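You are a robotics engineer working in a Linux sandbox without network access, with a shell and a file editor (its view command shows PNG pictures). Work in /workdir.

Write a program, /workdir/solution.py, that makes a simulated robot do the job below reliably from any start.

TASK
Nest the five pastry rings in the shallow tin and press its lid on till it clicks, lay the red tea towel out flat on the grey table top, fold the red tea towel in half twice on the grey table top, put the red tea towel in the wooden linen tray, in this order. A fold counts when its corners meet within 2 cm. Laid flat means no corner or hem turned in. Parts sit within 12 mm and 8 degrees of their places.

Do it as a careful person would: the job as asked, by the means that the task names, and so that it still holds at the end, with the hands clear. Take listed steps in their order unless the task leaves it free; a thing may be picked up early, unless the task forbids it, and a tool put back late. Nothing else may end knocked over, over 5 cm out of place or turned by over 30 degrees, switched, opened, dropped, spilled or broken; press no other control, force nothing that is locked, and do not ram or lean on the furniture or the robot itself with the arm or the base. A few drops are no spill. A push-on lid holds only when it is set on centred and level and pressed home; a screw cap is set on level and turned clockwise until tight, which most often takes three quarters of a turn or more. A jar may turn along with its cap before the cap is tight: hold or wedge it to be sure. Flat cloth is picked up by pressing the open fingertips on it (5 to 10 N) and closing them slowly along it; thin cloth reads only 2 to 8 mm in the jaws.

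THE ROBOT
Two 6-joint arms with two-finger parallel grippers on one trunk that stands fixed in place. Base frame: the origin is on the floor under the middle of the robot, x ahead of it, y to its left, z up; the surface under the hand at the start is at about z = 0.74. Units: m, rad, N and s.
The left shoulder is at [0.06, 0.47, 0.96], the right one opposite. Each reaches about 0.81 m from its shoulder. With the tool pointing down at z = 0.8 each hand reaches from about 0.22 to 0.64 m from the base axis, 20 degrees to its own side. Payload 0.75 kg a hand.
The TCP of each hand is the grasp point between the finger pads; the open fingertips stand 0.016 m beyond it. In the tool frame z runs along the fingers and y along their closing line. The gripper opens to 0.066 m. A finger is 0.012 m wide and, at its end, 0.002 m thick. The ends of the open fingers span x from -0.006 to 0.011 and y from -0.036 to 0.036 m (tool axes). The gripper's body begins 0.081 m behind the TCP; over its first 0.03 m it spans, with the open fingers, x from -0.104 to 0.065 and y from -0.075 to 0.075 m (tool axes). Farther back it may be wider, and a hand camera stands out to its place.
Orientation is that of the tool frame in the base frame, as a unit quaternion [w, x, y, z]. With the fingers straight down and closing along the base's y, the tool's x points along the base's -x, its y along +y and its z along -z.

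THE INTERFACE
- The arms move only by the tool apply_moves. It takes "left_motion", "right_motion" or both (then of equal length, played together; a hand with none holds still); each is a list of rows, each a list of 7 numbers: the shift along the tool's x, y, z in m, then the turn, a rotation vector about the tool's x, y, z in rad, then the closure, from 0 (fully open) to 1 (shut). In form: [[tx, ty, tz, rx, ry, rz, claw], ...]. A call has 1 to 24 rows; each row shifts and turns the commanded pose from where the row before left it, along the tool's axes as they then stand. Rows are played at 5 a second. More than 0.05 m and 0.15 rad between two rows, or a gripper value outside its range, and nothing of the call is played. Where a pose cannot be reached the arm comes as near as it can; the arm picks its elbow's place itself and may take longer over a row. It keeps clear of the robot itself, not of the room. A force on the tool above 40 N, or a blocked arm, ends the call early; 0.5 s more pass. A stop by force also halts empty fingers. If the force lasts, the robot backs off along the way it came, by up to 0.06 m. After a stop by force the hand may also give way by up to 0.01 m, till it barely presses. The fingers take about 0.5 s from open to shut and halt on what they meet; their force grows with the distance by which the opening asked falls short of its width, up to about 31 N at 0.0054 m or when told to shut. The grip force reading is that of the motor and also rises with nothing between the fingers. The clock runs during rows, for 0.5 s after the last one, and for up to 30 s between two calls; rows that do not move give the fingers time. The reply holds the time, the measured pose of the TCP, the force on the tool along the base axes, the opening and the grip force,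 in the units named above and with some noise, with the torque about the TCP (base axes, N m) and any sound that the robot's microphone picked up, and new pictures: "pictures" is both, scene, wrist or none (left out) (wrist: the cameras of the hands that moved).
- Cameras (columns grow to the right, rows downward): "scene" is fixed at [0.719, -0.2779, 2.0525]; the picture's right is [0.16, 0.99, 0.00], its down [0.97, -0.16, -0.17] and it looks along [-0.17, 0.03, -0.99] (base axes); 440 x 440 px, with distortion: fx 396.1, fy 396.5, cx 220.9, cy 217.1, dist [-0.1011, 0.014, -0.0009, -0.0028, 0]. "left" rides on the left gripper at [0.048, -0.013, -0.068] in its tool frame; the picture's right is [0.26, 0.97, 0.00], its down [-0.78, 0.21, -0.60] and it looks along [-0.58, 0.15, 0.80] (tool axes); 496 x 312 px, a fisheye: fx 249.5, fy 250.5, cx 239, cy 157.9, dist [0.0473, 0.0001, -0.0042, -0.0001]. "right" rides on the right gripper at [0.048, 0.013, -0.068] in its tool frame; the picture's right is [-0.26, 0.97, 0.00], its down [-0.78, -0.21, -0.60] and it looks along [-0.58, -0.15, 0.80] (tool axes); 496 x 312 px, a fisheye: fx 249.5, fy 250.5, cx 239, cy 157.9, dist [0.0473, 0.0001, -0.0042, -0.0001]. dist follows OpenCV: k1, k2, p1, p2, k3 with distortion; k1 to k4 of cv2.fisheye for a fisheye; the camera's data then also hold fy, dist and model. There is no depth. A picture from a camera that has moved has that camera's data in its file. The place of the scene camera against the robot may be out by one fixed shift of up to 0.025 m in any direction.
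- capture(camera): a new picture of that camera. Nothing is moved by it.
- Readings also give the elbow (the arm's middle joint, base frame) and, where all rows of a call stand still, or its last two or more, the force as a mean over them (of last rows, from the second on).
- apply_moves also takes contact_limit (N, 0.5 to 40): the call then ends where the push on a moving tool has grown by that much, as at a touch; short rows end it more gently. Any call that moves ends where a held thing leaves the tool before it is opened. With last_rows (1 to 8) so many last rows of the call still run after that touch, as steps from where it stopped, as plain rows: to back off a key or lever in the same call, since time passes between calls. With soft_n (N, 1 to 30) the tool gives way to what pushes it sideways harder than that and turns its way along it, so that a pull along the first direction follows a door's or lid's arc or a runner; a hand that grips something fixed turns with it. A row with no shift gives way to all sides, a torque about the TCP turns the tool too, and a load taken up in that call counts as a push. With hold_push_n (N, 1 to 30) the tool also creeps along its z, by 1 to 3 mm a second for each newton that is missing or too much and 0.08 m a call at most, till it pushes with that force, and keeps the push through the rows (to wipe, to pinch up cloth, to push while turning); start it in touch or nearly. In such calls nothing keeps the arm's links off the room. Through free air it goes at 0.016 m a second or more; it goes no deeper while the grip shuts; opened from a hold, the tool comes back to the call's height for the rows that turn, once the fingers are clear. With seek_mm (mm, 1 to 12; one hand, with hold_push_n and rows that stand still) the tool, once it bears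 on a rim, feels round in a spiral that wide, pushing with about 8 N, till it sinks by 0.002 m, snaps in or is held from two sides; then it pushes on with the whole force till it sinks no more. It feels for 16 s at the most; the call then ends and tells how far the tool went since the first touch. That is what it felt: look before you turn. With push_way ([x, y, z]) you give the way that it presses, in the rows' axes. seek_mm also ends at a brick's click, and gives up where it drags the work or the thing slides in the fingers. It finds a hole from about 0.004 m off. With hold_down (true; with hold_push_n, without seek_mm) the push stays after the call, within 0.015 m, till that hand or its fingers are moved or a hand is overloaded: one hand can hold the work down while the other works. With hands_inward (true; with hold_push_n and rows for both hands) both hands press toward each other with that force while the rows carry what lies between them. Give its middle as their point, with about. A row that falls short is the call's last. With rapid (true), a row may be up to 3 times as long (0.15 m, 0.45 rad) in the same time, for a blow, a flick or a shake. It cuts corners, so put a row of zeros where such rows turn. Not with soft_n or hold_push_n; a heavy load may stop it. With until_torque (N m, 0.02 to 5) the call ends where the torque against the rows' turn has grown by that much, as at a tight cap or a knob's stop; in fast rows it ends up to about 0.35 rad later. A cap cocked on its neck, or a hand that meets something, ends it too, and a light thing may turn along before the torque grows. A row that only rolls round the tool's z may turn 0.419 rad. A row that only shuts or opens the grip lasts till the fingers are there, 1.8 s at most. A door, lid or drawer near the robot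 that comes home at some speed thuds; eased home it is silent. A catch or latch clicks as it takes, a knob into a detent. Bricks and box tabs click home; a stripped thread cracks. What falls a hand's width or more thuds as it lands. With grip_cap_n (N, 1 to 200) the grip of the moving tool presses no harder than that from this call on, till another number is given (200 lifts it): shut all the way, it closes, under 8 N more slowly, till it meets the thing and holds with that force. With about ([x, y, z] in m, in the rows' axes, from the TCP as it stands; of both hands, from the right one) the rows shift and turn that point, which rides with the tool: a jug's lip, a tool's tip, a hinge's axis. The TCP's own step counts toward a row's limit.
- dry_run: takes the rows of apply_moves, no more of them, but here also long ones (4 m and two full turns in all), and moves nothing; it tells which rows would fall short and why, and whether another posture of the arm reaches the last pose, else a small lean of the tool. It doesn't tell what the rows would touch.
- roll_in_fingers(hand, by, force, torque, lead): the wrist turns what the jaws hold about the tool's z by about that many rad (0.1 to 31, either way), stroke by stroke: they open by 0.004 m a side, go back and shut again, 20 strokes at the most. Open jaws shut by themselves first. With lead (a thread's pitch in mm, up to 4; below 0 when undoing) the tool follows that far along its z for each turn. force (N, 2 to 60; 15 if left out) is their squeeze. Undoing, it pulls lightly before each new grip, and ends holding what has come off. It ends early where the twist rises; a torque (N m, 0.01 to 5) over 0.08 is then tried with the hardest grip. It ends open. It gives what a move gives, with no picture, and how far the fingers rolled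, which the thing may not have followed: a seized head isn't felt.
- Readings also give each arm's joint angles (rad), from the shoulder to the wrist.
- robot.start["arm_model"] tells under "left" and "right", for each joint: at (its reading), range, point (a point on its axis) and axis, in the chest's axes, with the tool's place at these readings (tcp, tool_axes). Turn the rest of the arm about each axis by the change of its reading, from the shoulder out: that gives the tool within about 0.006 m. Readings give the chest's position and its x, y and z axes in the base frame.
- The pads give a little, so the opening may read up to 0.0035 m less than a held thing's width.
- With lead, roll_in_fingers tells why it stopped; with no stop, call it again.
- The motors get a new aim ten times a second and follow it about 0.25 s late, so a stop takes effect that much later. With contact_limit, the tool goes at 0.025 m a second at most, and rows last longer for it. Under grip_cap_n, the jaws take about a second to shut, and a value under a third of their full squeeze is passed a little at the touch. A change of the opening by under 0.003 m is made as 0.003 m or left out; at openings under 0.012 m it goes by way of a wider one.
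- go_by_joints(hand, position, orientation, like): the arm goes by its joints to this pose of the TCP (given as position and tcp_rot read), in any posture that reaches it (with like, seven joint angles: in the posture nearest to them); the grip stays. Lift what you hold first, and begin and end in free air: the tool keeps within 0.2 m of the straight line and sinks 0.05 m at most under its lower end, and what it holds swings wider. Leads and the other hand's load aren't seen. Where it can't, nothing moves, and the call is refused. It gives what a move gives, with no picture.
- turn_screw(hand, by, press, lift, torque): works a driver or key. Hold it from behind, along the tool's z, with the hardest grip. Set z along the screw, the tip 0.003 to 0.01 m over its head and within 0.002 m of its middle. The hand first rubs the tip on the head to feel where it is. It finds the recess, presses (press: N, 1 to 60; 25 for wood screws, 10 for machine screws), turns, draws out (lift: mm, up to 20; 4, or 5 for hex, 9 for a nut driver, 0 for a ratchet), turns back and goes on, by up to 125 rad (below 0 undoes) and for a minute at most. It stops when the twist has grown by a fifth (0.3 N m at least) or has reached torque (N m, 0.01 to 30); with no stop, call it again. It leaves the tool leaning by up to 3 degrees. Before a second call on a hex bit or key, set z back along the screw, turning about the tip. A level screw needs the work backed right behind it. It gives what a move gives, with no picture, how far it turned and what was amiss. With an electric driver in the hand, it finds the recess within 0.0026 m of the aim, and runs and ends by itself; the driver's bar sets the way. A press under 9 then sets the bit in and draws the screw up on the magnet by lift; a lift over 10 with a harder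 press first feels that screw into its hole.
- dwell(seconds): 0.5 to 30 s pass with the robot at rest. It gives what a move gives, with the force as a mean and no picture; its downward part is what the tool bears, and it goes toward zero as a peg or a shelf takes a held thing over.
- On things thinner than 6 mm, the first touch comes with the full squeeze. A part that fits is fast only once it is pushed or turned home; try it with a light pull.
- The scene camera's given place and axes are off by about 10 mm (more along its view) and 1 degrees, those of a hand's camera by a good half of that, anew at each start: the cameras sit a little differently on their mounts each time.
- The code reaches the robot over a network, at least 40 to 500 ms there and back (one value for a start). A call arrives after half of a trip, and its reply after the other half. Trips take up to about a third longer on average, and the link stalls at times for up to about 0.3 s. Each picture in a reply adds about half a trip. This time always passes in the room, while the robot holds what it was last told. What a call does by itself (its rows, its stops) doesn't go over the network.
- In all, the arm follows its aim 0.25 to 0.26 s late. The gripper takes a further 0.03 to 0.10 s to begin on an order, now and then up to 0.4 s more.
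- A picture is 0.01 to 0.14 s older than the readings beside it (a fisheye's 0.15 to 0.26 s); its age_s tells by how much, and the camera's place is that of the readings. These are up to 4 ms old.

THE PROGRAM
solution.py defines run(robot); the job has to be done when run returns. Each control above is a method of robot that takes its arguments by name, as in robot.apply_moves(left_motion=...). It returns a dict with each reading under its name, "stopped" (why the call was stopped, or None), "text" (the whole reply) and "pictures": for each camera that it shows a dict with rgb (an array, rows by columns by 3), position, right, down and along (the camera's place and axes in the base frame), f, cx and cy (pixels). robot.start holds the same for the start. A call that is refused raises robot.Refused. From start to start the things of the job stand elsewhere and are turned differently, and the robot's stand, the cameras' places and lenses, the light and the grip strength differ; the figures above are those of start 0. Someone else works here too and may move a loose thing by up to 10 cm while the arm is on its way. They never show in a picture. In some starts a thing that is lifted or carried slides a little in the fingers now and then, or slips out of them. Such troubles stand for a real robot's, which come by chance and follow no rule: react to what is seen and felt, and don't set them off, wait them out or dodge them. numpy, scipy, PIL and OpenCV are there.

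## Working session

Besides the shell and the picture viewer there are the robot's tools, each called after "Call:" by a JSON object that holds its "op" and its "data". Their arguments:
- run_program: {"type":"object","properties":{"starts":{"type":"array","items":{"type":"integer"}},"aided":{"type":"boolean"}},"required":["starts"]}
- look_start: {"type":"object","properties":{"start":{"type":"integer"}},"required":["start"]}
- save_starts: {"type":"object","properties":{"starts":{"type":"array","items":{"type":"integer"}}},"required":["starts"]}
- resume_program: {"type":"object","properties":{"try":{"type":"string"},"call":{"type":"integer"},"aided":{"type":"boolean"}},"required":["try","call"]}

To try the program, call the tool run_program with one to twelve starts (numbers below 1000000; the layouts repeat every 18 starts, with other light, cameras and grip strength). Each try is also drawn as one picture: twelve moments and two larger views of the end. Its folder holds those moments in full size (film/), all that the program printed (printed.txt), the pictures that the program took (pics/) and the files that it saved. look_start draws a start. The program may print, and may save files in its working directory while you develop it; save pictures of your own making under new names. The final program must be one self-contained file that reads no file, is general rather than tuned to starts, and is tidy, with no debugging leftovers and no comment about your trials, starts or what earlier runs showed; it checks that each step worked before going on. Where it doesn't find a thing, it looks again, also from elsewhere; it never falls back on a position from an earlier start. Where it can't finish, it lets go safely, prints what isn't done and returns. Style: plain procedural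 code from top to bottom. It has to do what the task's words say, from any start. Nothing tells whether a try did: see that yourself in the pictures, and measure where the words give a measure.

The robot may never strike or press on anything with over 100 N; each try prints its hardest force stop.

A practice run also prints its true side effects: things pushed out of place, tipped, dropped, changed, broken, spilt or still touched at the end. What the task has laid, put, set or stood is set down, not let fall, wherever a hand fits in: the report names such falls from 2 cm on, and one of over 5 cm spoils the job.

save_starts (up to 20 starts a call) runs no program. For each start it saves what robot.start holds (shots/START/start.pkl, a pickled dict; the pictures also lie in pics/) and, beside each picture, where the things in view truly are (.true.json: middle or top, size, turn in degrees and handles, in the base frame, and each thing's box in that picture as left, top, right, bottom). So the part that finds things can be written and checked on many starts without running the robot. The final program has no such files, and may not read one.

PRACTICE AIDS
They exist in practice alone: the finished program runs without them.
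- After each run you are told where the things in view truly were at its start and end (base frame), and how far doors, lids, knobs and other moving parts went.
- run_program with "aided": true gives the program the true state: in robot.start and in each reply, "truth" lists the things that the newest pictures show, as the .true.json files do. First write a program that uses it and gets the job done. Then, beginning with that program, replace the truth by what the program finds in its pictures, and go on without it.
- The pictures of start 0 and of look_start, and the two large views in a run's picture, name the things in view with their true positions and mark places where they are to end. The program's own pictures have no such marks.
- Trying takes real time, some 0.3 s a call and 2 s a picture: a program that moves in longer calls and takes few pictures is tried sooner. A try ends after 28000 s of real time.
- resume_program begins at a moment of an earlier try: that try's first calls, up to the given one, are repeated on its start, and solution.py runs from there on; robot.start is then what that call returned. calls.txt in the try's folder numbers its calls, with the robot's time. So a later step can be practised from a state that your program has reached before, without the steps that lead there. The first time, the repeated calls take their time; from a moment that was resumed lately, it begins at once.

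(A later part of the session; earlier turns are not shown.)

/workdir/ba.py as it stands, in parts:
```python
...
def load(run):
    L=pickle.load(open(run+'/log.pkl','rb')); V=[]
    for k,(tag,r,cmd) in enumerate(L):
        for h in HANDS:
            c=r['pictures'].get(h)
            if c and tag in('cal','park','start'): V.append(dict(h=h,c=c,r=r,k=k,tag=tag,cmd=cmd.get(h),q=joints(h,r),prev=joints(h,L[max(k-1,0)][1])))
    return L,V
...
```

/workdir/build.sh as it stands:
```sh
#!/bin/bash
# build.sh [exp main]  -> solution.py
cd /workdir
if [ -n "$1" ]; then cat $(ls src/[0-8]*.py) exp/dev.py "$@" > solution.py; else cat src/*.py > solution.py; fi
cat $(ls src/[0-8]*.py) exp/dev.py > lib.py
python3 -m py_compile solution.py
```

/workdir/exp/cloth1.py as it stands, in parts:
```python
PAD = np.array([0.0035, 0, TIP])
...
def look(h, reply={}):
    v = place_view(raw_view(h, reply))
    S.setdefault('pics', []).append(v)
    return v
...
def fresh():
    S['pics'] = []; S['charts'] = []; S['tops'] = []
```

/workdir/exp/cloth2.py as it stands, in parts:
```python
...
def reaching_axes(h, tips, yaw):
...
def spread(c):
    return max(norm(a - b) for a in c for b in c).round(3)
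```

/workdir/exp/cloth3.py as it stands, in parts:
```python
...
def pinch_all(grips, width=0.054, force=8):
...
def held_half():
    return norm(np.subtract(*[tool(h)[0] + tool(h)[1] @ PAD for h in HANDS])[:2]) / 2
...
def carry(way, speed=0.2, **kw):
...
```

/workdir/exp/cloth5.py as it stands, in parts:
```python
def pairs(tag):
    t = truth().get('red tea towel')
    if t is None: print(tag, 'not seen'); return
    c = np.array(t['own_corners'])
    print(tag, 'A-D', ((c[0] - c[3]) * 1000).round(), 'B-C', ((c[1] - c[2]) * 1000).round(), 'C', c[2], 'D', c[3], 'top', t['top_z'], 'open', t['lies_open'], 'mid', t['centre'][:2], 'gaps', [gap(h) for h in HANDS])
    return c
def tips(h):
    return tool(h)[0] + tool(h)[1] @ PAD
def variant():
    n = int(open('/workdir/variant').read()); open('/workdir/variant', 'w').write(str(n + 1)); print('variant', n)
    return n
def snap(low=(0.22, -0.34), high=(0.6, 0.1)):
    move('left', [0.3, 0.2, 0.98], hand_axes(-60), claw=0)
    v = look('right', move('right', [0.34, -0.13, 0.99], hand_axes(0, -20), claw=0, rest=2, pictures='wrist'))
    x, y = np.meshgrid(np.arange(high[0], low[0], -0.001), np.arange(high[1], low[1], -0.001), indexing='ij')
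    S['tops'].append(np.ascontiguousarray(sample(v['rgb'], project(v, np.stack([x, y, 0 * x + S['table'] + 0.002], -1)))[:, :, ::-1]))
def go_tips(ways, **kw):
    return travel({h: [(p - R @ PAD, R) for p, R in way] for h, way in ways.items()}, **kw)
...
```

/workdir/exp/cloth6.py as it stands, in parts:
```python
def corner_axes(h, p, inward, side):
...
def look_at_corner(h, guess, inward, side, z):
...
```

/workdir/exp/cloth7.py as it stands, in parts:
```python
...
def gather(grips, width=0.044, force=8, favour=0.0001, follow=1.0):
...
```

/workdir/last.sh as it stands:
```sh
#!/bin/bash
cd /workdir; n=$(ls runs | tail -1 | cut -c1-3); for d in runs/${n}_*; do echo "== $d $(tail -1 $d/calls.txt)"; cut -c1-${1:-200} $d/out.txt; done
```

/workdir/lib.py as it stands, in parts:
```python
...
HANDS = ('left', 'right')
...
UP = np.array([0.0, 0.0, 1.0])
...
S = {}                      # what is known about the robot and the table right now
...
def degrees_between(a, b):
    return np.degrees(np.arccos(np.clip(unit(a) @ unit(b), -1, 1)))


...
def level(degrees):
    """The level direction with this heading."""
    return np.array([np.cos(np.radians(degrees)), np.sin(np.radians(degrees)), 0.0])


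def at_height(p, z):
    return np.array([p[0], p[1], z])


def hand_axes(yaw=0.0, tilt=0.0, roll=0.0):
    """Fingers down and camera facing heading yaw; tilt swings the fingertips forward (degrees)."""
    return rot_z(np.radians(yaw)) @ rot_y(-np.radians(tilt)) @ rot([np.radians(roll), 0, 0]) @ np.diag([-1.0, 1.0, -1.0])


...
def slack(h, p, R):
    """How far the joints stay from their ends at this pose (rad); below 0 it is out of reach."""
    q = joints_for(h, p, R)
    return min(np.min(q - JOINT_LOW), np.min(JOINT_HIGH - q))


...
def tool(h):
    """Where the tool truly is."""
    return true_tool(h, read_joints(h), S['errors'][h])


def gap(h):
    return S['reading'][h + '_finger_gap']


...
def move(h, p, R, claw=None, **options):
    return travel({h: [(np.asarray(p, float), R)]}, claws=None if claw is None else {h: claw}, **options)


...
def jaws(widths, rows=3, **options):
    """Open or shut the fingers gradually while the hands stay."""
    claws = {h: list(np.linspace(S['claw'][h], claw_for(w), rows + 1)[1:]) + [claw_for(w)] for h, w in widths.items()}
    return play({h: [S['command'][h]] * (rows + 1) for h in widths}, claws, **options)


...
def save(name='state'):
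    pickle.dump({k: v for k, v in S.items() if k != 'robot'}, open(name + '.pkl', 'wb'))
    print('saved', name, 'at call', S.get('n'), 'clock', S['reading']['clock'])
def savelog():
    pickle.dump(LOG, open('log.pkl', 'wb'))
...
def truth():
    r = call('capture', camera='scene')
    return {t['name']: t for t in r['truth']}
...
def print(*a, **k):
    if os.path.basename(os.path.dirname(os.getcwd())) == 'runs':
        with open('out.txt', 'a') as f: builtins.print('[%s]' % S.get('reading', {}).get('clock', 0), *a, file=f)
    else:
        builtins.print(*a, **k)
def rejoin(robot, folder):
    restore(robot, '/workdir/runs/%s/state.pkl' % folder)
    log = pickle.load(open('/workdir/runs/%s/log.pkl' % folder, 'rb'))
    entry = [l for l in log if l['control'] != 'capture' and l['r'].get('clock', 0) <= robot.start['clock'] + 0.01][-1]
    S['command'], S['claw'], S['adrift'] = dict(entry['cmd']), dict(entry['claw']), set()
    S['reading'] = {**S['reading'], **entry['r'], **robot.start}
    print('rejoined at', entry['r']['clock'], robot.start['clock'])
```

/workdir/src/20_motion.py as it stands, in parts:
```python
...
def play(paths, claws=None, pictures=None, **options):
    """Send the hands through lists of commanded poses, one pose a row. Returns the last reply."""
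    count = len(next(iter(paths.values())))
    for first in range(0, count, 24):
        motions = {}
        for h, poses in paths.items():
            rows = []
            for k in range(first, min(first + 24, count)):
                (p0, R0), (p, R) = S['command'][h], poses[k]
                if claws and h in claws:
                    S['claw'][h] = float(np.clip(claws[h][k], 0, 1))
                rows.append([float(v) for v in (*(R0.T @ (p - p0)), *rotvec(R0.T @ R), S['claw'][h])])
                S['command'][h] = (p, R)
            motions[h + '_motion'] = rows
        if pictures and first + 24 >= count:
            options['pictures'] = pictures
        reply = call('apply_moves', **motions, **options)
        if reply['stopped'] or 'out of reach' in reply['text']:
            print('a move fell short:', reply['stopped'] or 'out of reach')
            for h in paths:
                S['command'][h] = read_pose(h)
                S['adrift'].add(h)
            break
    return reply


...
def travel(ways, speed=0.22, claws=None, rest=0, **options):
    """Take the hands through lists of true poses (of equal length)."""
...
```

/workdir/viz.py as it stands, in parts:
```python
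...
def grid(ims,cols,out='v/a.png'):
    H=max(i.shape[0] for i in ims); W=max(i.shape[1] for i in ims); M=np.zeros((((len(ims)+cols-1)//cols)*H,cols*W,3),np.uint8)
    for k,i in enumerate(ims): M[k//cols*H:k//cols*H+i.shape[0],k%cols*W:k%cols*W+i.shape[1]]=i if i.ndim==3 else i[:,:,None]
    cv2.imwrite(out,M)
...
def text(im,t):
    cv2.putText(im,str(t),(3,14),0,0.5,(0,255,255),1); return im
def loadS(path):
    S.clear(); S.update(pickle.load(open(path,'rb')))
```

```bash
cd /workdir; for d in 056 057 058; do cut -c1-170 runs/${d}_start7/out.txt | grep -v -e slack -e saved -e carried -e corner -e rejoin -e near -e rock; done; python3 - <<'E'
from viz import *
ims=[]
for d in ('056','057','058'):
    loadS(f'runs/{d}_start7/state.pkl')
    for k in (3,5,11,13,14):
        if k<len(S['pics']):
            v=S['pics'][k]; ims.append(text(cv2.resize(v['rgb'][0:220,140:390,::-1],None,fx=1.4,fy=1.4,interpolation=cv2.INTER_CUBIC),f'{d} {k}'))
grid(ims,5)
E
```

```text
[307.2] variant 0
[337.2] shut left 0.0079 11.9 inner finger moved -5.3
[337.2] shut right 0.0038 8.1 inner finger moved -2.5
[346.2] pinched A-D [ -5. -21.   5.] B-C [2. 4. 2.] C [ 0.273 -0.29   0.741] D [0.305 0.021 0.798] top 0.804 open 0.48 mid [0.397, -0.124] gaps [0.0027, 0.0025]
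[346.2] [-0.0109 -0.0279  0.0155] [-0.0059 -0.0069  0.0105]
[346.2] 0.0929650630118552
[350.6] a move fell short: out of reach
[350.6] hang A-D [ -6. -23.   3.] B-C [2. 2. 2.] C [ 0.387 -0.097  0.741] D [ 0.299 -0.06   1.066] top 1.094 open 0.11 mid [0.439, -0.076] gaps [0.0027, 0.0025]
[350.6] [[0.293, -0.083, 1.069], [0.389, -0.095, 0.743], [0.387, -0.097, 0.741], [0.299, -0.06, 1.066]]
[307.2] variant 1
[337.4] shut left 0.0025 24.7 inner finger moved -2.7
[337.4] shut right 0.0031 7.7 inner finger moved -3.4
[343.2] pinched A-D [-16. -14.   3.] B-C [2. 4. 2.] C [ 0.272 -0.288  0.741] D [0.307 0.024 0.794] top 0.812 open 0.48 mid [0.398, -0.124] gaps [0.0025, 0.0023]
[343.2] [-0.0147 -0.0136  0.0122] [0.0013 0.0004 0.0092]
[343.2] 0.09611266783069652
[355.6] hang A-D [ 14. -14.   4.] B-C [-10. -38.  36.] C [ 0.283 -0.203  0.763] D [ 0.262 -0.222  1.112] top 1.126 open 0.1 mid [0.28, -0.113] gaps [0.0025, 0.0023]
[355.6] [[0.276, -0.236, 1.116], [0.273, -0.241, 0.799], [0.283, -0.203, 0.763], [0.262, -0.222, 1.112]]
[360.1] half laid A-D [ 15. -15.   4.] B-C [ 58. -37.  12.] C [ 0.304 -0.197  0.742] D [ 0.534 -0.223  0.868] top 0.882 open 0.34 mid [0.484, -0.114] gaps [0.0025, 0.0023
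[360.1] [[0.549, -0.238, 0.872], [0.362, -0.234, 0.754], [0.304, -0.197, 0.742], [0.534, -0.223, 0.868]]
[368.3] over A-D [ 15. -14.   4.] B-C [ 62. -32.   9.] C [ 0.312 -0.202  0.742] D [ 0.366 -0.192  0.778] top 0.792 open 0.28 mid [0.424, -0.096] gaps [0.0025, 0.0023]
[368.3] [[0.381, -0.206, 0.782], [0.374, -0.234, 0.751], [0.312, -0.202, 0.742], [0.366, -0.192, 0.778]]
[374.5] fold 2 A-D [  4. -17.   1.] B-C [ 61. -33.   6.] C [ 0.312 -0.202  0.742] D [ 0.34  -0.198  0.746] top 0.772 open 0.29 mid [0.424, -0.096] gaps [0.0497, 0.0504]
[374.5] [[0.344, -0.215, 0.747], [0.373, -0.235, 0.748], [0.312, -0.202, 0.742], [0.34, -0.198, 0.746]] 0.07
[307.2] variant 2
[339.5] shut left 0.0049 5.7 inner finger moved -4.0
[339.5] shut right 0.0025 24.8 inner finger moved -4.5
[345.5] pinched A-D [-13. -13.  16.] B-C [2. 5. 2.] C [ 0.275 -0.291  0.741] D [0.309 0.029 0.797] top 0.813 open 0.48 mid [0.398, -0.124] gaps [0.0025, 0.0023]
[345.5] [-0.0191 -0.0198  0.0254] [-0.0061 -0.0068  0.0094]
[345.5] 0.0939053553780184
[350.0] a move fell short: out of reach
[350.0] hang A-D [-16. -11.  15.] B-C [0. 4. 3.] C [ 0.352 -0.129  0.741] D [ 0.306 -0.06   1.058] top 1.073 open 0.12 mid [0.427, -0.083] gaps [0.0025, 0.0023]
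[350.0] [[0.29, -0.071, 1.073], [0.352, -0.125, 0.744], [0.352, -0.129, 0.741], [0.306, -0.06, 1.058]]Traceback (most recent call last):
  File "<stdin>", line 4, in <module>
  File "/workdir/viz.py", line 21, in loadS
    S.clear(); S.update(pickle.load(open(path,'rb')))
                                    ~~~~^^^^^^^^^^^
FileNotFoundError: [Errno 2] No such file or directory: 'runs/056_start7/state.pkl'
```

View /workdir/v/a.png

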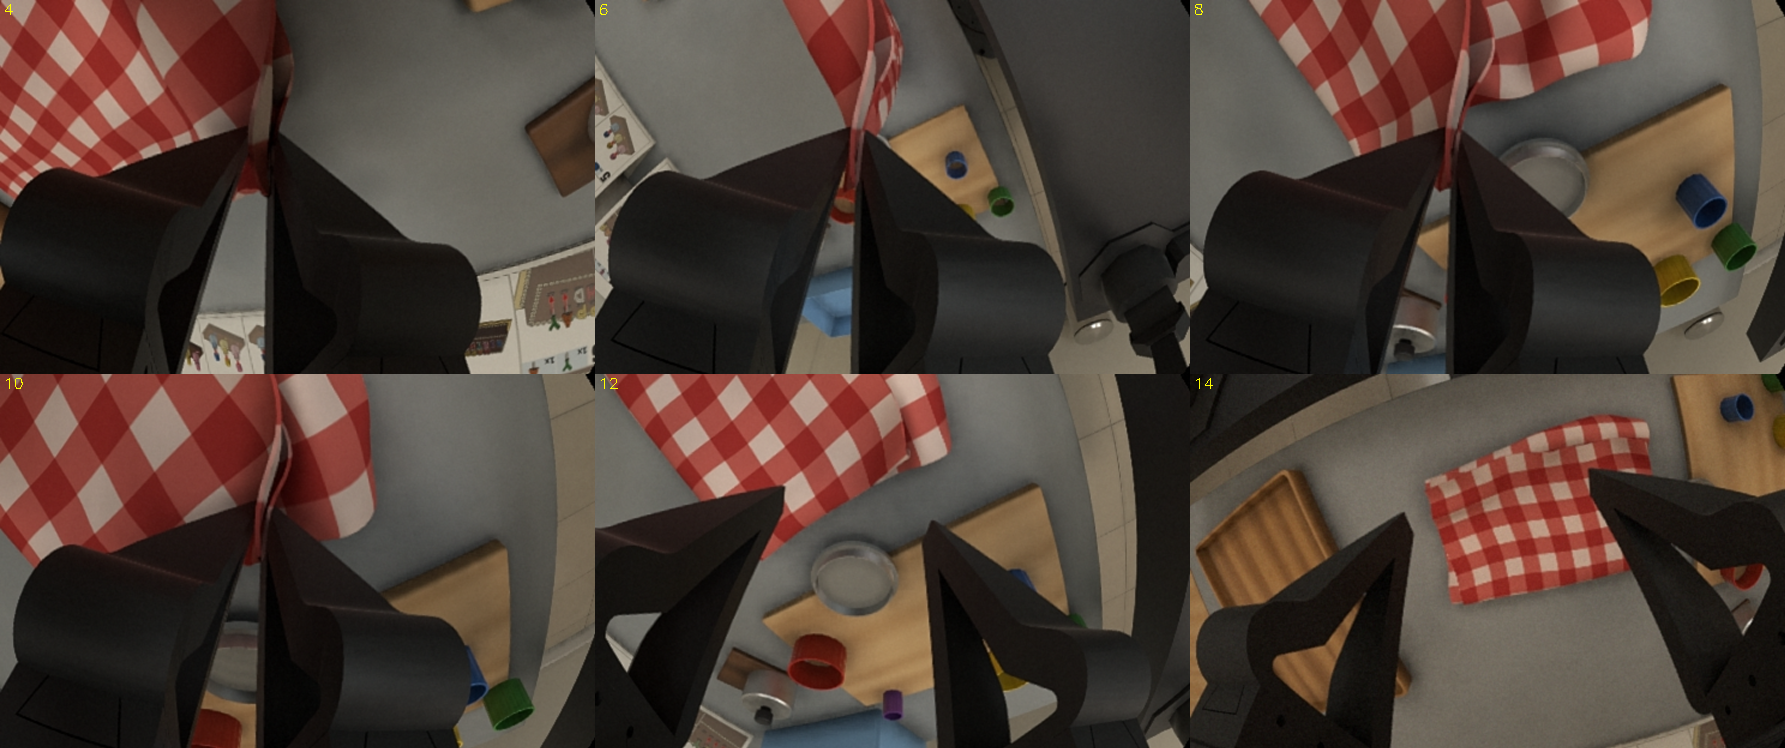

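```bash
cd /workdir && python3 -c "import mujoco" ; python3 - <<'E'
import re
s=open('src/20_motion.py').read()
s=s.replace("""            print('a move fell short:', reply['stopped'] or 'out of reach')""","""            print('a move fell short:', reply['stopped'] or [reply[k] for k in reply if 'out of reach' in k])""")
open('src/20_motion.py','w').write(s)
E
cat > exp/e34.py <<'E'
def run(robot):
    rejoin(robot, '047_start7'); fresh(); n = variant()
    z = S['table'] = 0.742; y = -0.12
    t = truth()['red tea towel']; c = np.array(t['own_corners'])
    travel({'left': [(np.array([0.48, 0.1, 0.9]), hand_axes(-45))], 'right': [(np.array([0.28, -0.05, 0.9]), hand_axes(-45))]})
    grips = {}; width = (0.058, 0.065, 0.058, 0.065)[n]
    for h, guess, inward, side in (('left', np.array([0.52, 0.05, z]), -135, 90), ('right', at_height(c[0], z), -45, 90)):
        corner, a, b, score = look_at_corner(h, guess, inward, side, z + (0.008 if h == 'left' else 0.003))
        d = (a + b) / 2
        inset = 0.003 if h == 'left' else -0.003
        p = at_height(corner, z + 0.003) + (inset + width / 2) * level(d)
        if h == 'right': p += level(d - 90) * (0.0, 0.0, 0.005, 0.005)[n]
        grips[h] = (p, corner_axes(h, p, d, side), level(d))
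    S['facing'] = {'left': 45, 'right': 135}
    gather(grips, width, follow=1.25, force=10, favour=-0.0001); look('left'); look('right')
    c = pairs('pinched'); print(c[0] - tips('right'), c[3] - tips('right'))
    half = held_half(); print(half)
    if min(gap(h) for h in HANDS) < 0.001: save(); savelog(); return
    half = half + 0.002
    m = (tips('left') + tips('right')) / 2
    carry([((m[0], -0.02, z + 0.15), half, -90), ((m[0] - 0.02, -0.06, z + 0.38), half, -75), ((0.33, y, z + 0.38), half, 0), ((0.27, y, z + 0.36), half, 0)], rest=14)
    c = pairs('hang'); print(c - tips('right')); look('left'); look('right')
    save(); savelog()
E
echo 0 > variant; ./build.sh exp/cloth[1-7].py exp/view.py exp/e34.py
```

```text
(no output)
```

Call:
{"op": "resume_program", "data": {"try": "047_start7", "call": 159, "aided": true}}

```text
start 7: the program ran to its end; ended at 357 s after 29 calls; force stops 0; side effects: gingham is still touched; picture: runs/059_start7/film.png
truly, at the start (base frame, m): shallow tin middle [0.401, 0.094, 0.759], turned -3.0 degrees; purple pastry ring middle [0.465, 0.269, 0.767], turned 14.0 degrees; blue pastry ring middle [0.29, 0.167, 0.767], turned -96.0 degrees; green pastry ring middle [0.25, 0.262, 0.767], turned -18.0 degrees; yellow pastry ring middle [0.323, 0.269, 0.767], turned -131.0 degrees; red pastry ring middle [0.487, 0.156, 0.767], turned 73.0 degrees; deep tin lid middle [0.595, 0.187, 0.775], turned 37.0 degrees; red tea towel middle [0.437, -0.121, 0.757], its own corners [[0.315, -0.047, 0.77], [0.35, -0.241, 0.741], [0.578, -0.209, 0.755], [0.561, -0.054, 0.741]], 25% lying open; grey table top top [0.598, -0.123, 0.74], turned -90.0 degrees; linen tray top [0.422, -0.475, 0.746], turned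 -81.0 degrees; pastry board middle [0.378, 0.187, 0.746], turned -90.0 degrees; wooden coaster middle [0.614, 0.172, 0.744], turned -68.0 degrees; wooden linen tray middle [0.422, -0.475, 0.757], turned -81.0 degrees; blue washing tub middle [0.632, 0.391, 0.772], turned -90.0 degrees
truly, at the end (base frame, m): shallow tin middle [0.401, 0.094, 0.759], turned -3.0 degrees; purple pastry ring middle [0.465, 0.269, 0.767], turned 14.0 degrees; blue pastry ring middle [0.29, 0.167, 0.767], turned -96.0 degrees; green pastry ring middle [0.25, 0.262, 0.767], turned -18.0 degrees; yellow pastry ring middle [0.323, 0.269, 0.767], turned -131.0 degrees; red pastry ring middle [0.487, 0.156, 0.767], turned 73.0 degrees; deep tin lid middle [0.595, 0.187, 0.775], turned 37.0 degrees; red tea towel middle [0.282, -0.117, 0.971], its own corners [[0.271, -0.22, 1.124], [0.278, -0.234, 0.812], [0.278, -0.223, 0.795], [0.263, -0.21, 1.106]], 11% lying open; grey table top top [0.598, -0.123, 0.74], turned -90.0 degrees; linen tray top [0.422, -0.475, 0.746], turned -81.0 degrees; pastry board middle [0.378, 0.187, 0.746], turned -90.0 degrees
```

Call:
{"op": "resume_program", "data": {"try": "047_start7", "call": 159, "aided": true}}

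```text
start 7: the program ran to its end; ended at 349 s after 27 calls; force stops 0; side effects: gingham is still touched; picture: runs/060_start7/film.png
truly, at the start (base frame, m): shallow tin middle [0.401, 0.094, 0.759], turned -3.0 degrees; purple pastry ring middle [0.465, 0.269, 0.767], turned 14.0 degrees; blue pastry ring middle [0.29, 0.167, 0.767], turned -96.0 degrees; green pastry ring middle [0.25, 0.262, 0.767], turned -18.0 degrees; yellow pastry ring middle [0.323, 0.269, 0.767], turned -131.0 degrees; red pastry ring middle [0.487, 0.156, 0.767], turned 73.0 degrees; deep tin lid middle [0.595, 0.187, 0.775], turned 37.0 degrees; red tea towel middle [0.437, -0.121, 0.757], its own corners [[0.315, -0.047, 0.77], [0.35, -0.241, 0.741], [0.578, -0.209, 0.755], [0.561, -0.054, 0.741]], 25% lying open; grey table top top [0.598, -0.123, 0.74], turned -90.0 degrees; linen tray top [0.422, -0.475, 0.746], turned -81.0 degrees; pastry board middle [0.378, 0.187, 0.746], turned -90.0 degrees; wooden coaster middle [0.614, 0.172, 0.744], turned -68.0 degrees; wooden linen tray middle [0.422, -0.475, 0.757], turned -81.0 degrees; blue washing tub middle [0.632, 0.391, 0.772], turned -90.0 degrees
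truly, at the end (base frame, m): shallow tin middle [0.401, 0.094, 0.759], turned -3.0 degrees; purple pastry ring middle [0.465, 0.269, 0.767], turned 14.0 degrees; blue pastry ring middle [0.29, 0.167, 0.767], turned -96.0 degrees; green pastry ring middle [0.25, 0.262, 0.767], turned -18.0 degrees; yellow pastry ring middle [0.323, 0.269, 0.767], turned -131.0 degrees; red pastry ring middle [0.487, 0.156, 0.767], turned 73.0 degrees; deep tin lid middle [0.595, 0.187, 0.775], turned 37.0 degrees; red tea towel middle [0.416, -0.087, 0.862], its own corners [[0.302, -0.054, 0.972], [0.322, -0.174, 0.743], [0.321, -0.179, 0.741], [0.31, -0.047, 0.984]], 21% lying open; grey table top top [0.598, -0.123, 0.74], turned -90.0 degrees; linen tray top [0.422, -0.475, 0.746], turned -81.0 degrees; pastry board middle [0.378, 0.187, 0.746], turned -90.0 degrees; wooden coaster middle [0.614, 0.172, 0.744], turned -68.0 degrees
```

```bash
cd /workdir; for d in 059 060; do cut -c1-220 runs/${d}_start7/out.txt | grep -v -e slack -e saved -e carried -e corner -e rejoin -e near; done; python3 - <<'E'
from viz import *
ims=[]
for d in ('059','060'):
    loadS(f'runs/{d}_start7/state.pkl')
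    for k in (2,3,4,5,7):
        if k<len(S['pics']):
            v=S['pics'][k]; ims.append(text(cv2.resize(v['rgb'][0:240,130:380,::-1],None,fx=1.4,fy=1.4,interpolation=cv2.INTER_CUBIC),f'{d} {k}'))
grid(ims,5)
E
```

```text
[307.2] variant 0
[334.2] rock left first -0.56 want 0.22 got 0.14 [0.7473 0.7512] [0.7496 0.7472] 3 off [ 6.7 -6.6  2.5] [-1.5, 2.2, 9.1] [-0.04, 0.02, 0.09]
[334.2] rock right first -0.75 want -1.76 got -2.00 [0.7435 0.7465] [0.7485 0.7453] 3 off [ 4.   4.6 -0.5] [-3.5, -8.4, 12.9] [-0.02, -0.06, 0.16]
[338.4] shut left 0.0029 10.6 inner finger moved -5.0
[338.4] shut right 0.0031 25.3 inner finger moved -0.3
[344.2] pinched A-D [-14.  -8.  19.] B-C [2. 4. 2.] C [ 0.271 -0.286  0.741] D [0.321 0.021 0.791] top 0.813 open 0.45 mid [0.397, -0.123] gaps [0.0022, 0.0031]
[344.2] [-0.0136 -0.0094  0.0246] [ 0.0004 -0.0014  0.0056]
[344.2] 0.08701044884563941
[355.6] hang A-D [  8. -10.  19.] B-C [ -1. -11.  17.] C [ 0.278 -0.224  0.795] D [ 0.263 -0.21   1.106] top 1.127 open 0.11 mid [0.282, -0.117] gaps [0.0022, 0.0029]
[355.6] [[ 0.0031 -0.0109  0.0249]
 [ 0.0091 -0.0259 -0.2881]
 [ 0.0101 -0.0149 -0.3051]
 [-0.0049 -0.0009  0.0059]]
[307.2] variant 1
[333.3] rock left first -1.05 want -1.12 got -1.23 [0.7459 0.7499] [0.7495 0.7471] 2 off [ 6.  -6.   1.5] [2.9, -2.8, 11.3] [0.18, 0.08, 0.19]
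[333.3] rock right first -0.88 want -1.90 got -2.06 [0.7433 0.7467] [0.7483 0.7453] 2 off [ 3.3  4.8 -0.6] [-4.3, -8.7, 13.5] [-0.04, -0.03, 0.12]
[337.6] shut left 0.0029 11.6 inner finger moved -2.1
[337.6] shut right 0.0031 24.9 inner finger moved -3.5
[343.0] pinched A-D [ -9.  -7. -12.] B-C [2. 4. 2.] C [ 0.271 -0.289  0.741] D [0.321 0.015 0.793] top 0.814 open 0.46 mid [0.397, -0.126] gaps [0.0025, 0.0031]
[343.0] [-0.0103 -0.0098 -0.0034] [-0.0013 -0.0028  0.0086]
[343.0] 0.08318125761050188
[347.0] a move fell short: ['row 7 (row 7: the arm would meet the other arm; short by 0.024 m and 0.035 rad)']
[347.0] hang A-D [ -8.  -8. -13.] B-C [1. 5. 2.] C [ 0.321 -0.177  0.741] D [ 0.31  -0.047  0.984] top 1.025 open 0.2 mid [0.416, -0.087] gaps [0.0025, 0.0031]
[347.0] [[-0.0093 -0.0105 -0.0042]
 [ 0.0107 -0.1275 -0.2322]
 [ 0.0097 -0.1325 -0.2342]
 [-0.0013 -0.0025  0.0088]]
```

View /workdir/v/a.png

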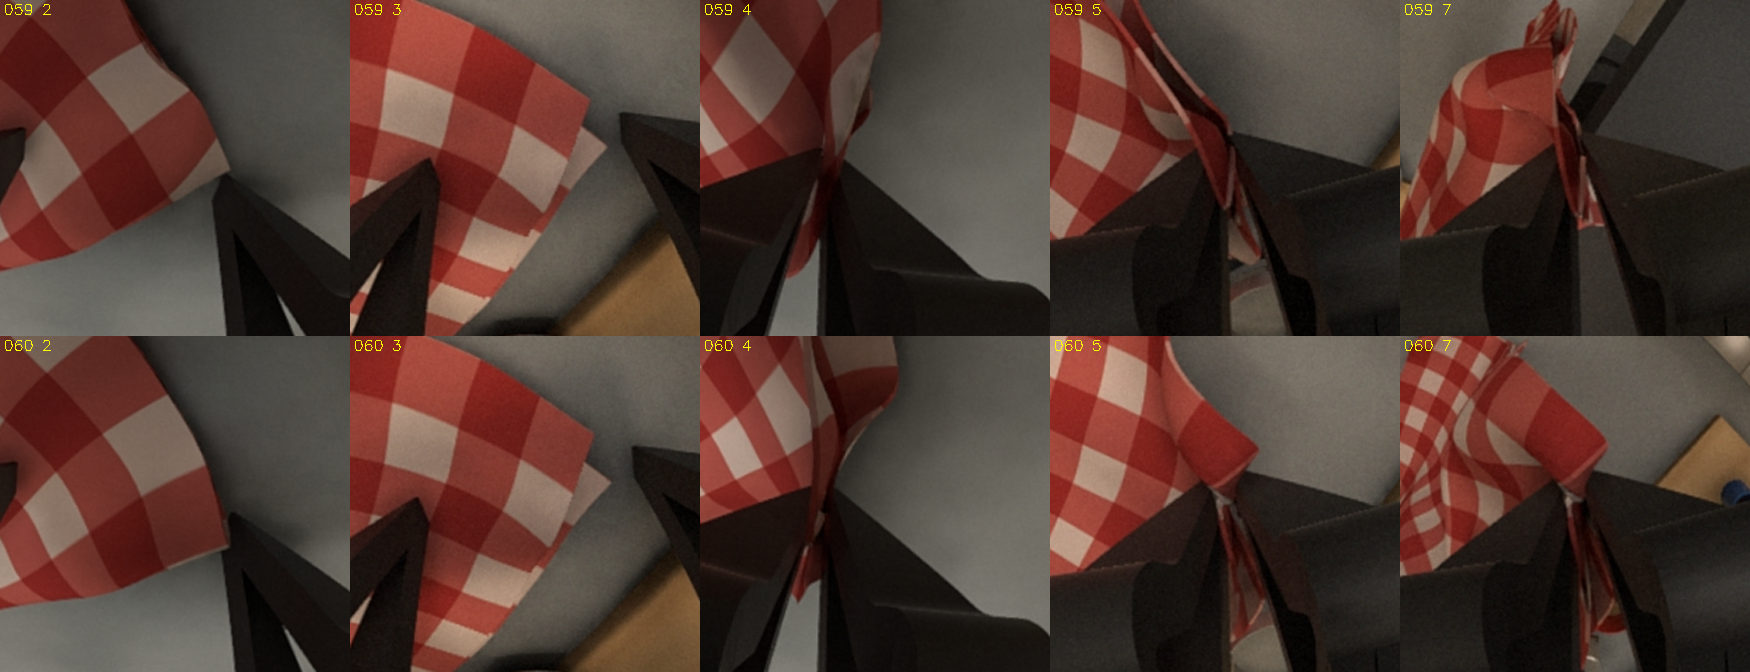

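```bash
cd /workdir && python3 -c "import mujoco; print(mujoco.__version__)"; pip list 2>/dev/null | head -60; nproc; free -g | head -2; which gcc g++ cc clang
```

```text
3.10.0
2
               total        used        free      shared  buff/cache   available
Mem:               3           0           3           0           0           3which: no gcc in (/usr/local/sbin:/usr/local/bin:/usr/sbin:/usr/bin:/sbin:/bin)
which: no g++ in (/usr/local/sbin:/usr/local/bin:/usr/sbin:/usr/bin:/sbin:/bin)
which: no cc in (/usr/local/sbin:/usr/local/bin:/usr/sbin:/usr/bin:/sbin:/bin)
which: no clang in (/usr/local/sbin:/usr/local/bin:/usr/sbin:/usr/bin:/sbin:/bin)
```

```bash
cd /workdir
cat > exp/e35.py <<'E'
def run(robot):
    rejoin(robot, '047_start7'); fresh(); n = variant()
    z = S['table'] = 0.742; y = -0.12
    travel({'left': [(np.array([0.48, 0.1, 0.9]), hand_axes(-45))], 'right': [(np.array([0.3, -0.3, 0.95]), hand_axes(0))]})
    h = 'left'; width = 0.048
    corner, a, b, score = look_at_corner(h, np.array([0.52, 0.05, z]), -135, 90, z + 0.008)
    d = (a + b) / 2
    p = at_height(corner, z + 0.003) + (0.005 + width / 2) * level(d)
    pinch_all({h: (p, corner_axes(h, p, d, 90))}, width)
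    save('pinched')
    def aim_right(target, head, tilt, dist):
        R = hand_axes(head, tilt)
        p = target - dist * R[:, 2]
        print('slack', slack('right', p, R))
        look('right', move('right', p, R, claw=0, rest=2, pictures='wrist'))
    for q, yaw in (((0.45, 0.02, 0.15), -45), ((0.36, 0.0, 0.24), -45), ((0.33, 0.0, 0.28), -45), ((0.33, 0.0, 0.33), -45), ((0.33, 0.0, 0.40), -45), ((0.33, 0.0, 0.5), -45)):
        q = np.array(q) + z * UP
        go_tips({h: [(q, reaching_axes(h, q, yaw))]}, speed=0.15, rest=5)
        c = pairs('L at %s' % q); print(((c - tips(h)) * 1000).round().tolist())
        aim_right(np.array([0.36, -0.03, max(z + 0.1, q[2] - 0.22)]), 80, 55, 0.2)
    c = pairs('end')
    for head, tilt in ((45, 60), (120, 60), (90, 80)):
        aim_right(c[0], head, tilt, 0.13)
    save(); savelog()
E
echo 0 > variant; ./build.sh exp/cloth[1-7].py exp/view.py exp/e35.py
```

```text
(no output)
```

Call:
{"op": "resume_program", "data": {"try": "047_start7", "call": 159, "aided": true}}

```text
start 7: the program ran to its end; ended at 381 s after 35 calls; force stops 0; side effects: gingham is still touched; picture: runs/061_start7/film.png
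truly, at the start (base frame, m): shallow tin middle [0.401, 0.094, 0.759], turned -3.0 degrees; purple pastry ring middle [0.465, 0.269, 0.767], turned 14.0 degrees; blue pastry ring middle [0.29, 0.167, 0.767], turned -96.0 degrees; green pastry ring middle [0.25, 0.262, 0.767], turned -18.0 degrees; yellow pastry ring middle [0.323, 0.269, 0.767], turned -131.0 degrees; red pastry ring middle [0.487, 0.156, 0.767], turned 73.0 degrees; deep tin lid middle [0.595, 0.187, 0.775], turned 37.0 degrees; red tea towel middle [0.437, -0.121, 0.757], its own corners [[0.315, -0.047, 0.77], [0.35, -0.241, 0.741], [0.578, -0.209, 0.755], [0.561, -0.054, 0.741]], 25% lying open; grey table top top [0.598, -0.123, 0.74], turned -90.0 degrees; linen tray top [0.422, -0.475, 0.746], turned -81.0 degrees; pastry board middle [0.378, 0.187, 0.746], turned -90.0 degrees; wooden coaster middle [0.614, 0.172, 0.744], turned -68.0 degrees; wooden linen tray middle [0.422, -0.475, 0.757], turned -81.0 degrees; blue washing tub middle [0.632, 0.391, 0.772], turned -90.0 degrees
truly, at the end (base frame, m): shallow tin middle [0.401, 0.094, 0.759], turned -3.0 degrees; purple pastry ring middle [0.465, 0.269, 0.767], turned 14.0 degrees; blue pastry ring middle [0.29, 0.167, 0.767], turned -96.0 degrees; green pastry ring middle [0.25, 0.262, 0.767], turned -18.0 degrees; yellow pastry ring middle [0.323, 0.269, 0.767], turned -131.0 degrees; red pastry ring middle [0.487, 0.156, 0.767], turned 73.0 degrees; deep tin lid middle [0.595, 0.187, 0.775], turned 37.0 degrees; red tea towel middle [0.349, -0.001, 1.065], its own corners [[0.345, 0.096, 1.069], [0.38, -0.052, 0.874], [0.373, -0.052, 0.871], [0.3, -0.03, 1.024]], 10% lying open; grey table top top [0.598, -0.123, 0.74], turned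 -90.0 degrees; linen tray top [0.422, -0.475, 0.746], turned -81.0 degrees; pastry board middle [0.378, 0.187, 0.746], turned -90.0 degrees
```

```bash
cd /workdir; ./last.sh 200 | grep -v -e saved -e rejoin; python3 - <<'E'
from viz import *
import glob
d=sorted(glob.glob('runs/*'))[-1]
loadS(d+'/state.pkl')
ims=[text(cv2.resize(v['rgb'][::-1,::-1,::-1],None,fx=0.9,fy=0.9,interpolation=cv2.INTER_AREA),k) for k,v in enumerate(S['pics']) if k>=3]
L=pickle.load(open(d+'/log.pkl','rb'))
sc=[l['r']['pictures']['scene']['rgb'] for l in L if 'scene' in l['r'].get('pictures',{})]
ims+= [cv2.resize(s[40:320,60:340,::-1],(446,281)) for s in sc[1:7:2]]
grid(ims,4)
E
```

```text
== runs/061_start7 194 380.2 s apply_moves
[307.2] variant 0
[312.1] corner (array([0.527 , 0.0511, 0.75  ]), np.float64(-182.23561535293825), np.float64(-90.06319791583064), np.float64(0.9035720425653397))
[312.1] corner axes left [0.5061 0.031  0.745 ] -136 15 0.1
[324.8] press left 324.8 at [0.5109 0.0272 0.764 ] err [ 5.2 -4.6  2.6] F [-6.2, 6.0, 13.1] gap 0.0479 0.0
[328.9] shut left 328.9 at [0.5129 0.0252 0.7643] err [ 7.2 -6.5  2.9] F [-3.5, 4.2, 12.9] gap 0.0027 25.0
[331.1] lifted left 331.1 at [0.5071 0.0298 0.7867] err [ 1.4 -1.9 25.3] F [13.4, -13.6, -4.4] gap 0.0025 24.8
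[334.6] L at [0.45  0.02  0.892] A-D [ 4. -7.  0.] B-C [1. 4. 2.] C [ 0.304 -0.264  0.741] D [0.342 0.082 0.743] top 0.917 open 0.39 mid [0.408, -0.097] gaps [0.0025, 0.0661]
[334.6] [[-105.0, 57.0, -149.0], [-146.0, -278.0, -149.0], [-147.0, -282.0, -151.0], [-109.0, 64.0, -149.0]]
[334.6] slack 0.525786580589332
[343.6] L at [0.36  0.    0.982] A-D [-33.  38.  70.] B-C [-1.  4.  2.] C [ 0.302 -0.194  0.741] D [0.411 0.025 0.769] top 1.023 open 0.23 mid [0.365, -0.054] gaps [0.0025, 0.0661]
[343.6] [[19.0, 65.0, -158.0], [-58.0, -188.0, -254.0], [-57.0, -192.0, -256.0], [52.0, 27.0, -228.0]]
[343.6] slack 0.525786580589332
[348.9] L at [0.33  0.    1.022] A-D [17. -3. 71.] B-C [-2.  4.  2.] C [ 0.284 -0.157  0.741] D [0.34  0.055 0.796] top 1.05 open 0.18 mid [0.338, -0.039] gaps [0.0025, 0.0661]
[348.9] [[28.0, 52.0, -156.0], [-47.0, -153.0, -280.0], [-45.0, -157.0, -282.0], [11.0, 55.0, -227.0]]
[348.9] slack 0.525786580589332
[354.1] L at [0.33  0.    1.072] A-D [80. 24. 68.] B-C [1. 4. 2.] C [ 0.272 -0.067  0.741] D [0.291 0.008 0.851] top 1.103 open 0.12 mid [0.343, -0.016] gaps [0.0025, 0.0661]
[354.1] [[41.0, 32.0, -159.0], [-57.0, -63.0, -335.0], [-58.0, -67.0, -337.0], [-39.0, 8.0, -227.0]]
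[354.1] slack 0.5341757881443182
[359.7] L at [0.33  0.    1.142] A-D [89. 49. 57.] B-C [-10.   1.   4.] C [ 0.328 -0.055  0.766] D [ 0.281 -0.008  0.921] top 1.164 open 0.11 mid [0.347, -0.013] gaps [0.0025, 0.0661]
[359.7] [[42.0, 40.0, -164.0], [-10.0, -55.0, -372.0], [-0.0, -56.0, -376.0], [-47.0, -9.0, -221.0]]
[359.7] slack 0.6279694968272812
[365.6] L at [0.33  0.    1.242] A-D [ 48. 124.  39.] B-C [-1. -5.  3.] C [ 0.369 -0.058  0.871] D [ 0.301 -0.049  1.025] top 1.261 open 0.11 mid [0.349, -0.006] gaps [0.0025, 0.0661]
[365.6] [[22.0, 75.0, -178.0], [41.0, -63.0, -368.0], [42.0, -58.0, -371.0], [-26.0, -49.0, -217.0]]
[365.6] slack 0.8228979732669428
[368.7] end A-D [ 45. 126.  38.] B-C [-1. -5.  3.] C [ 0.368 -0.052  0.871] D [ 0.301 -0.049  1.026] top 1.262 open 0.11 mid [0.347, -0.003] gaps [0.0025, 0.0661]
[368.7] slack 0.4472866212547677
[372.5] slack 0.42847096838586785
[377.1] slack 0.6842808423746733
```

View /workdir/v/a.png

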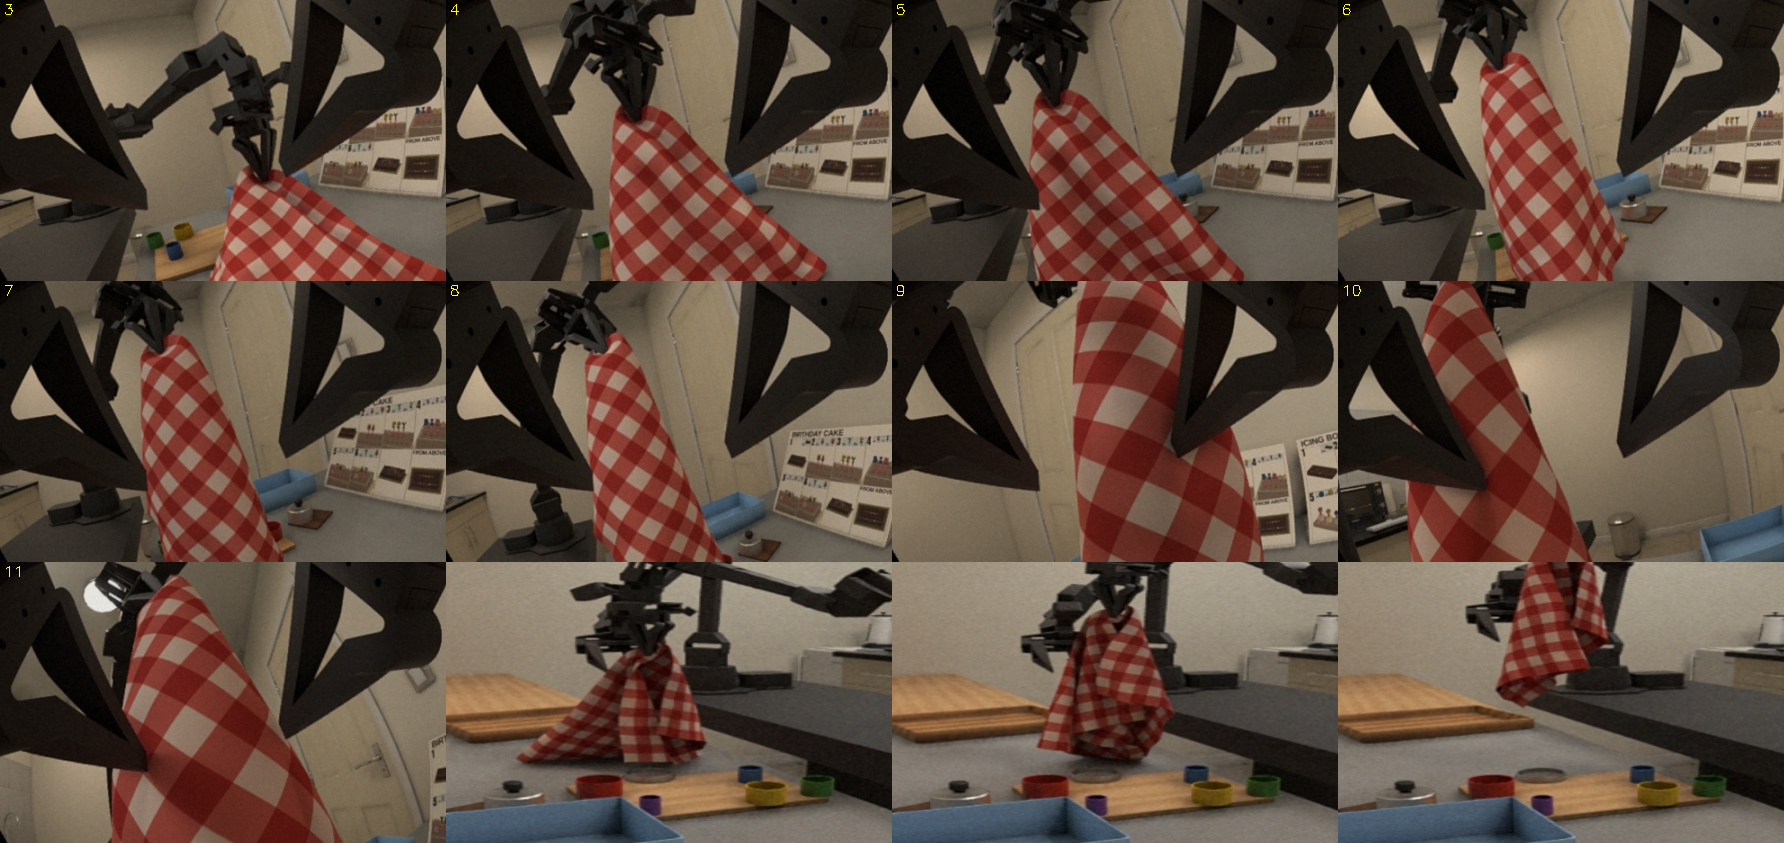

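```bash
cd /workdir
cat > exp/e36.py <<'E'
def flip_axes(h, p, yaw, roll):
    if h == 'left': return reaching_axes(h, p, yaw)
    return hand_axes(yaw, 0, roll)
def run(robot):
    rejoin(robot, '047_start7'); fresh(); n = variant()
    z = S['table'] = 0.742
    t = truth()['red tea towel']; c = np.array(t['own_corners'])
    travel({'left': [(np.array([0.48, 0.1, 0.9]), hand_axes(-45))], 'right': [(np.array([0.28, -0.05, 0.9]), hand_axes(-45))]})
    grips = {}; width = (0.056, 0.048, 0.056, 0.048)[n]
    for h, guess, inward, side in (('left', np.array([0.52, 0.05, z]), -135, 90), ('right', at_height(c[0], z), -45, 90)):
        corner, a, b, score = look_at_corner(h, guess, inward, side, z + (0.008 if h == 'left' else 0.003))
        d = (a + b) / 2
        inset = 0.003 if h == 'left' else -0.003
        p = at_height(corner, z + 0.003) + (inset + width / 2) * level(d)
        grips[h] = (p, corner_axes(h, p, d, side), level(d))
    gather(grips, width, follow=1.25, force=10, favour=-0.0001); look('left'); look('right')
    c = pairs('pinched'); print(c[0] - tips('right'), c[3] - tips('right'))
    if min(gap(h) for h in HANDS) < 0.001: save(); savelog(); return
    X = {h: tips(h)[0] for h in HANDS}; print(X)
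    def go(marks, **kw):
        ways = {h: [] for h in HANDS}
        for y, u, yl, yr, roll in marks:
            for h in HANDS:
                p = np.array([X[h], y, z + u]); ways[h].append((p, flip_axes(h, p, yl if h == 'left' else yr, roll)))
        print('slack', [round(min(slack(h, p - R @ PAD, R) for p, R in ways[h]), 2) for h in HANDS])
        go_tips(ways, **kw)
    go([(0.03, 0.1, -30, 20, 0), (0.04, 0.14, -15, 0, 0), (0.065, 0.14, -15, 0, 0)], speed=0.12)
    c = pairs('dragged'); print(c.tolist()); save('dragged')
    e = c[1:3, 1].mean() + 0.003
    roll = (40, 40, 0, 0)[n]; yaw = (0, 0, -45, -45)[n]
    go([(e + 0.2, 0.14, 0, 0, 0), (e + 0.14, 0.13, 0, yaw / 3, roll / 3), (e + 0.09, 0.1, 10, yaw * 2 / 3, roll * 2 / 3)], speed=0.12, rest=1)
    c = pairs('near'); look('left'); look('right')
    X['right'] = c[1:3, 0].mean() + 0.006 + 0.032; 
    pr = np.array([X['right'], e + 0.033, z + 0.028]); pl = np.array([X['left'], e + 0.04, z + 0.05])
    go_tips({'left': [(pl + [0, 0.02, 0.02], reaching_axes('left', pl + [0, 0.02, 0.02], 20)), (pl, reaching_axes('left', pl, 20))], 'right': [(pr + [0, 0.015, 0.03], hand_axes(yaw, 0, roll)), (pr, hand_axes(yaw, 0, roll))]}, speed=0.08, rest=1)
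    print('left', tips('left') - pl, degrees_between(tool('left')[1][:, 2], -UP), 'right z', tool('right')[1][:, 2])
    c = pairs('over'); print(c.tolist()); look('left'); look('right')
    jaws({h: 0.05 for h in HANDS}, rows=3)
    c = pairs('open'); look('left'); look('right')
    travel({h: [(tool(h)[0] + 0.03 * UP - 0.05 * tool(h)[1][:, 2], tool(h)[1])] for h in HANDS}, speed=0.12)
    c = pairs('fold 2'); print(c.tolist(), spread(c)); look('left'); look('right'); snap()
    save(); savelog()
E
cat > show.py <<'E'
from viz import *
import sys,glob
ks=[int(k) for k in sys.argv[1].split(',')]
ims=[]
for n in sys.argv[2:]:
  for d in sorted(glob.glob(f'runs/{n}*')):
    try: loadS(d+'/state.pkl')
    except Exception: continue
    for k in ks:
        if -len(S['pics'])<=k<len(S['pics']):
            v=S['pics'][k]; ims.append(text(cv2.resize(v['rgb'][0:250,100:400,::-1],None,fx=1.0,fy=1.0,interpolation=cv2.INTER_CUBIC),f'{d[5:]} {k}'))
        else: ims.append(np.zeros((10,10,3),np.uint8))
grid(ims,len(ks) if len(ks)>2 else 6)
E
echo 0 > variant; ./build.sh exp/cloth[1-7].py exp/view.py exp/e36.py
```

```text
(no output)
```

Call:
{"op": "resume_program", "data": {"try": "047_start7", "call": 159, "aided": true}}

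```text
start 7: the program ran to its end; ended at 374 s after 43 calls; force stops 0; side effects: none; picture: runs/062_start7/film.png
truly, at the start (base frame, m): shallow tin middle [0.401, 0.094, 0.759], turned -3.0 degrees; purple pastry ring middle [0.465, 0.269, 0.767], turned 14.0 degrees; blue pastry ring middle [0.29, 0.167, 0.767], turned -96.0 degrees; green pastry ring middle [0.25, 0.262, 0.767], turned -18.0 degrees; yellow pastry ring middle [0.323, 0.269, 0.767], turned -131.0 degrees; red pastry ring middle [0.487, 0.156, 0.767], turned 73.0 degrees; deep tin lid middle [0.595, 0.187, 0.775], turned 37.0 degrees; red tea towel middle [0.437, -0.121, 0.757], its own corners [[0.315, -0.047, 0.77], [0.35, -0.241, 0.741], [0.578, -0.209, 0.755], [0.561, -0.054, 0.741]], 25% lying open; grey table top top [0.598, -0.123, 0.74], turned -90.0 degrees; linen tray top [0.422, -0.475, 0.746], turned -81.0 degrees; pastry board middle [0.378, 0.187, 0.746], turned -90.0 degrees; wooden coaster middle [0.614, 0.172, 0.744], turned -68.0 degrees; wooden linen tray middle [0.422, -0.475, 0.757], turned -81.0 degrees; blue washing tub middle [0.632, 0.391, 0.772], turned -90.0 degrees
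truly, at the end (base frame, m): shallow tin middle [0.401, 0.094, 0.759], turned -3.0 degrees; purple pastry ring middle [0.465, 0.269, 0.767], turned 14.0 degrees; blue pastry ring middle [0.29, 0.167, 0.767], turned -96.0 degrees; green pastry ring middle [0.25, 0.262, 0.767], turned -18.0 degrees; yellow pastry ring middle [0.323, 0.269, 0.767], turned -131.0 degrees; red pastry ring middle [0.487, 0.156, 0.767], turned 73.0 degrees; deep tin lid middle [0.595, 0.187, 0.775], turned 37.0 degrees; red tea towel middle [0.423, -0.119, 0.748], its own corners [[0.324, -0.212, 0.769], [0.302, -0.176, 0.743], [0.3, -0.178, 0.741], [0.315, -0.097, 0.754]], 24% lying open; grey table top top [0.598, -0.123, 0.74], turned -90.0 degrees; linen tray top [0.422, -0.475, 0.746], turned -81.0 degrees; pastry board middle [0.378, 0.187, 0.746], turned -90.0 degrees; wooden coaster middle [0.614, 0.172, 0.744], turned -68.0 degrees; wooden linen tray middle [0.422, -0.475, 0.757], turned -81.0 degrees; blue washing tub middle [0.632, 0.391, 0.772], turned -90.0 degrees
```

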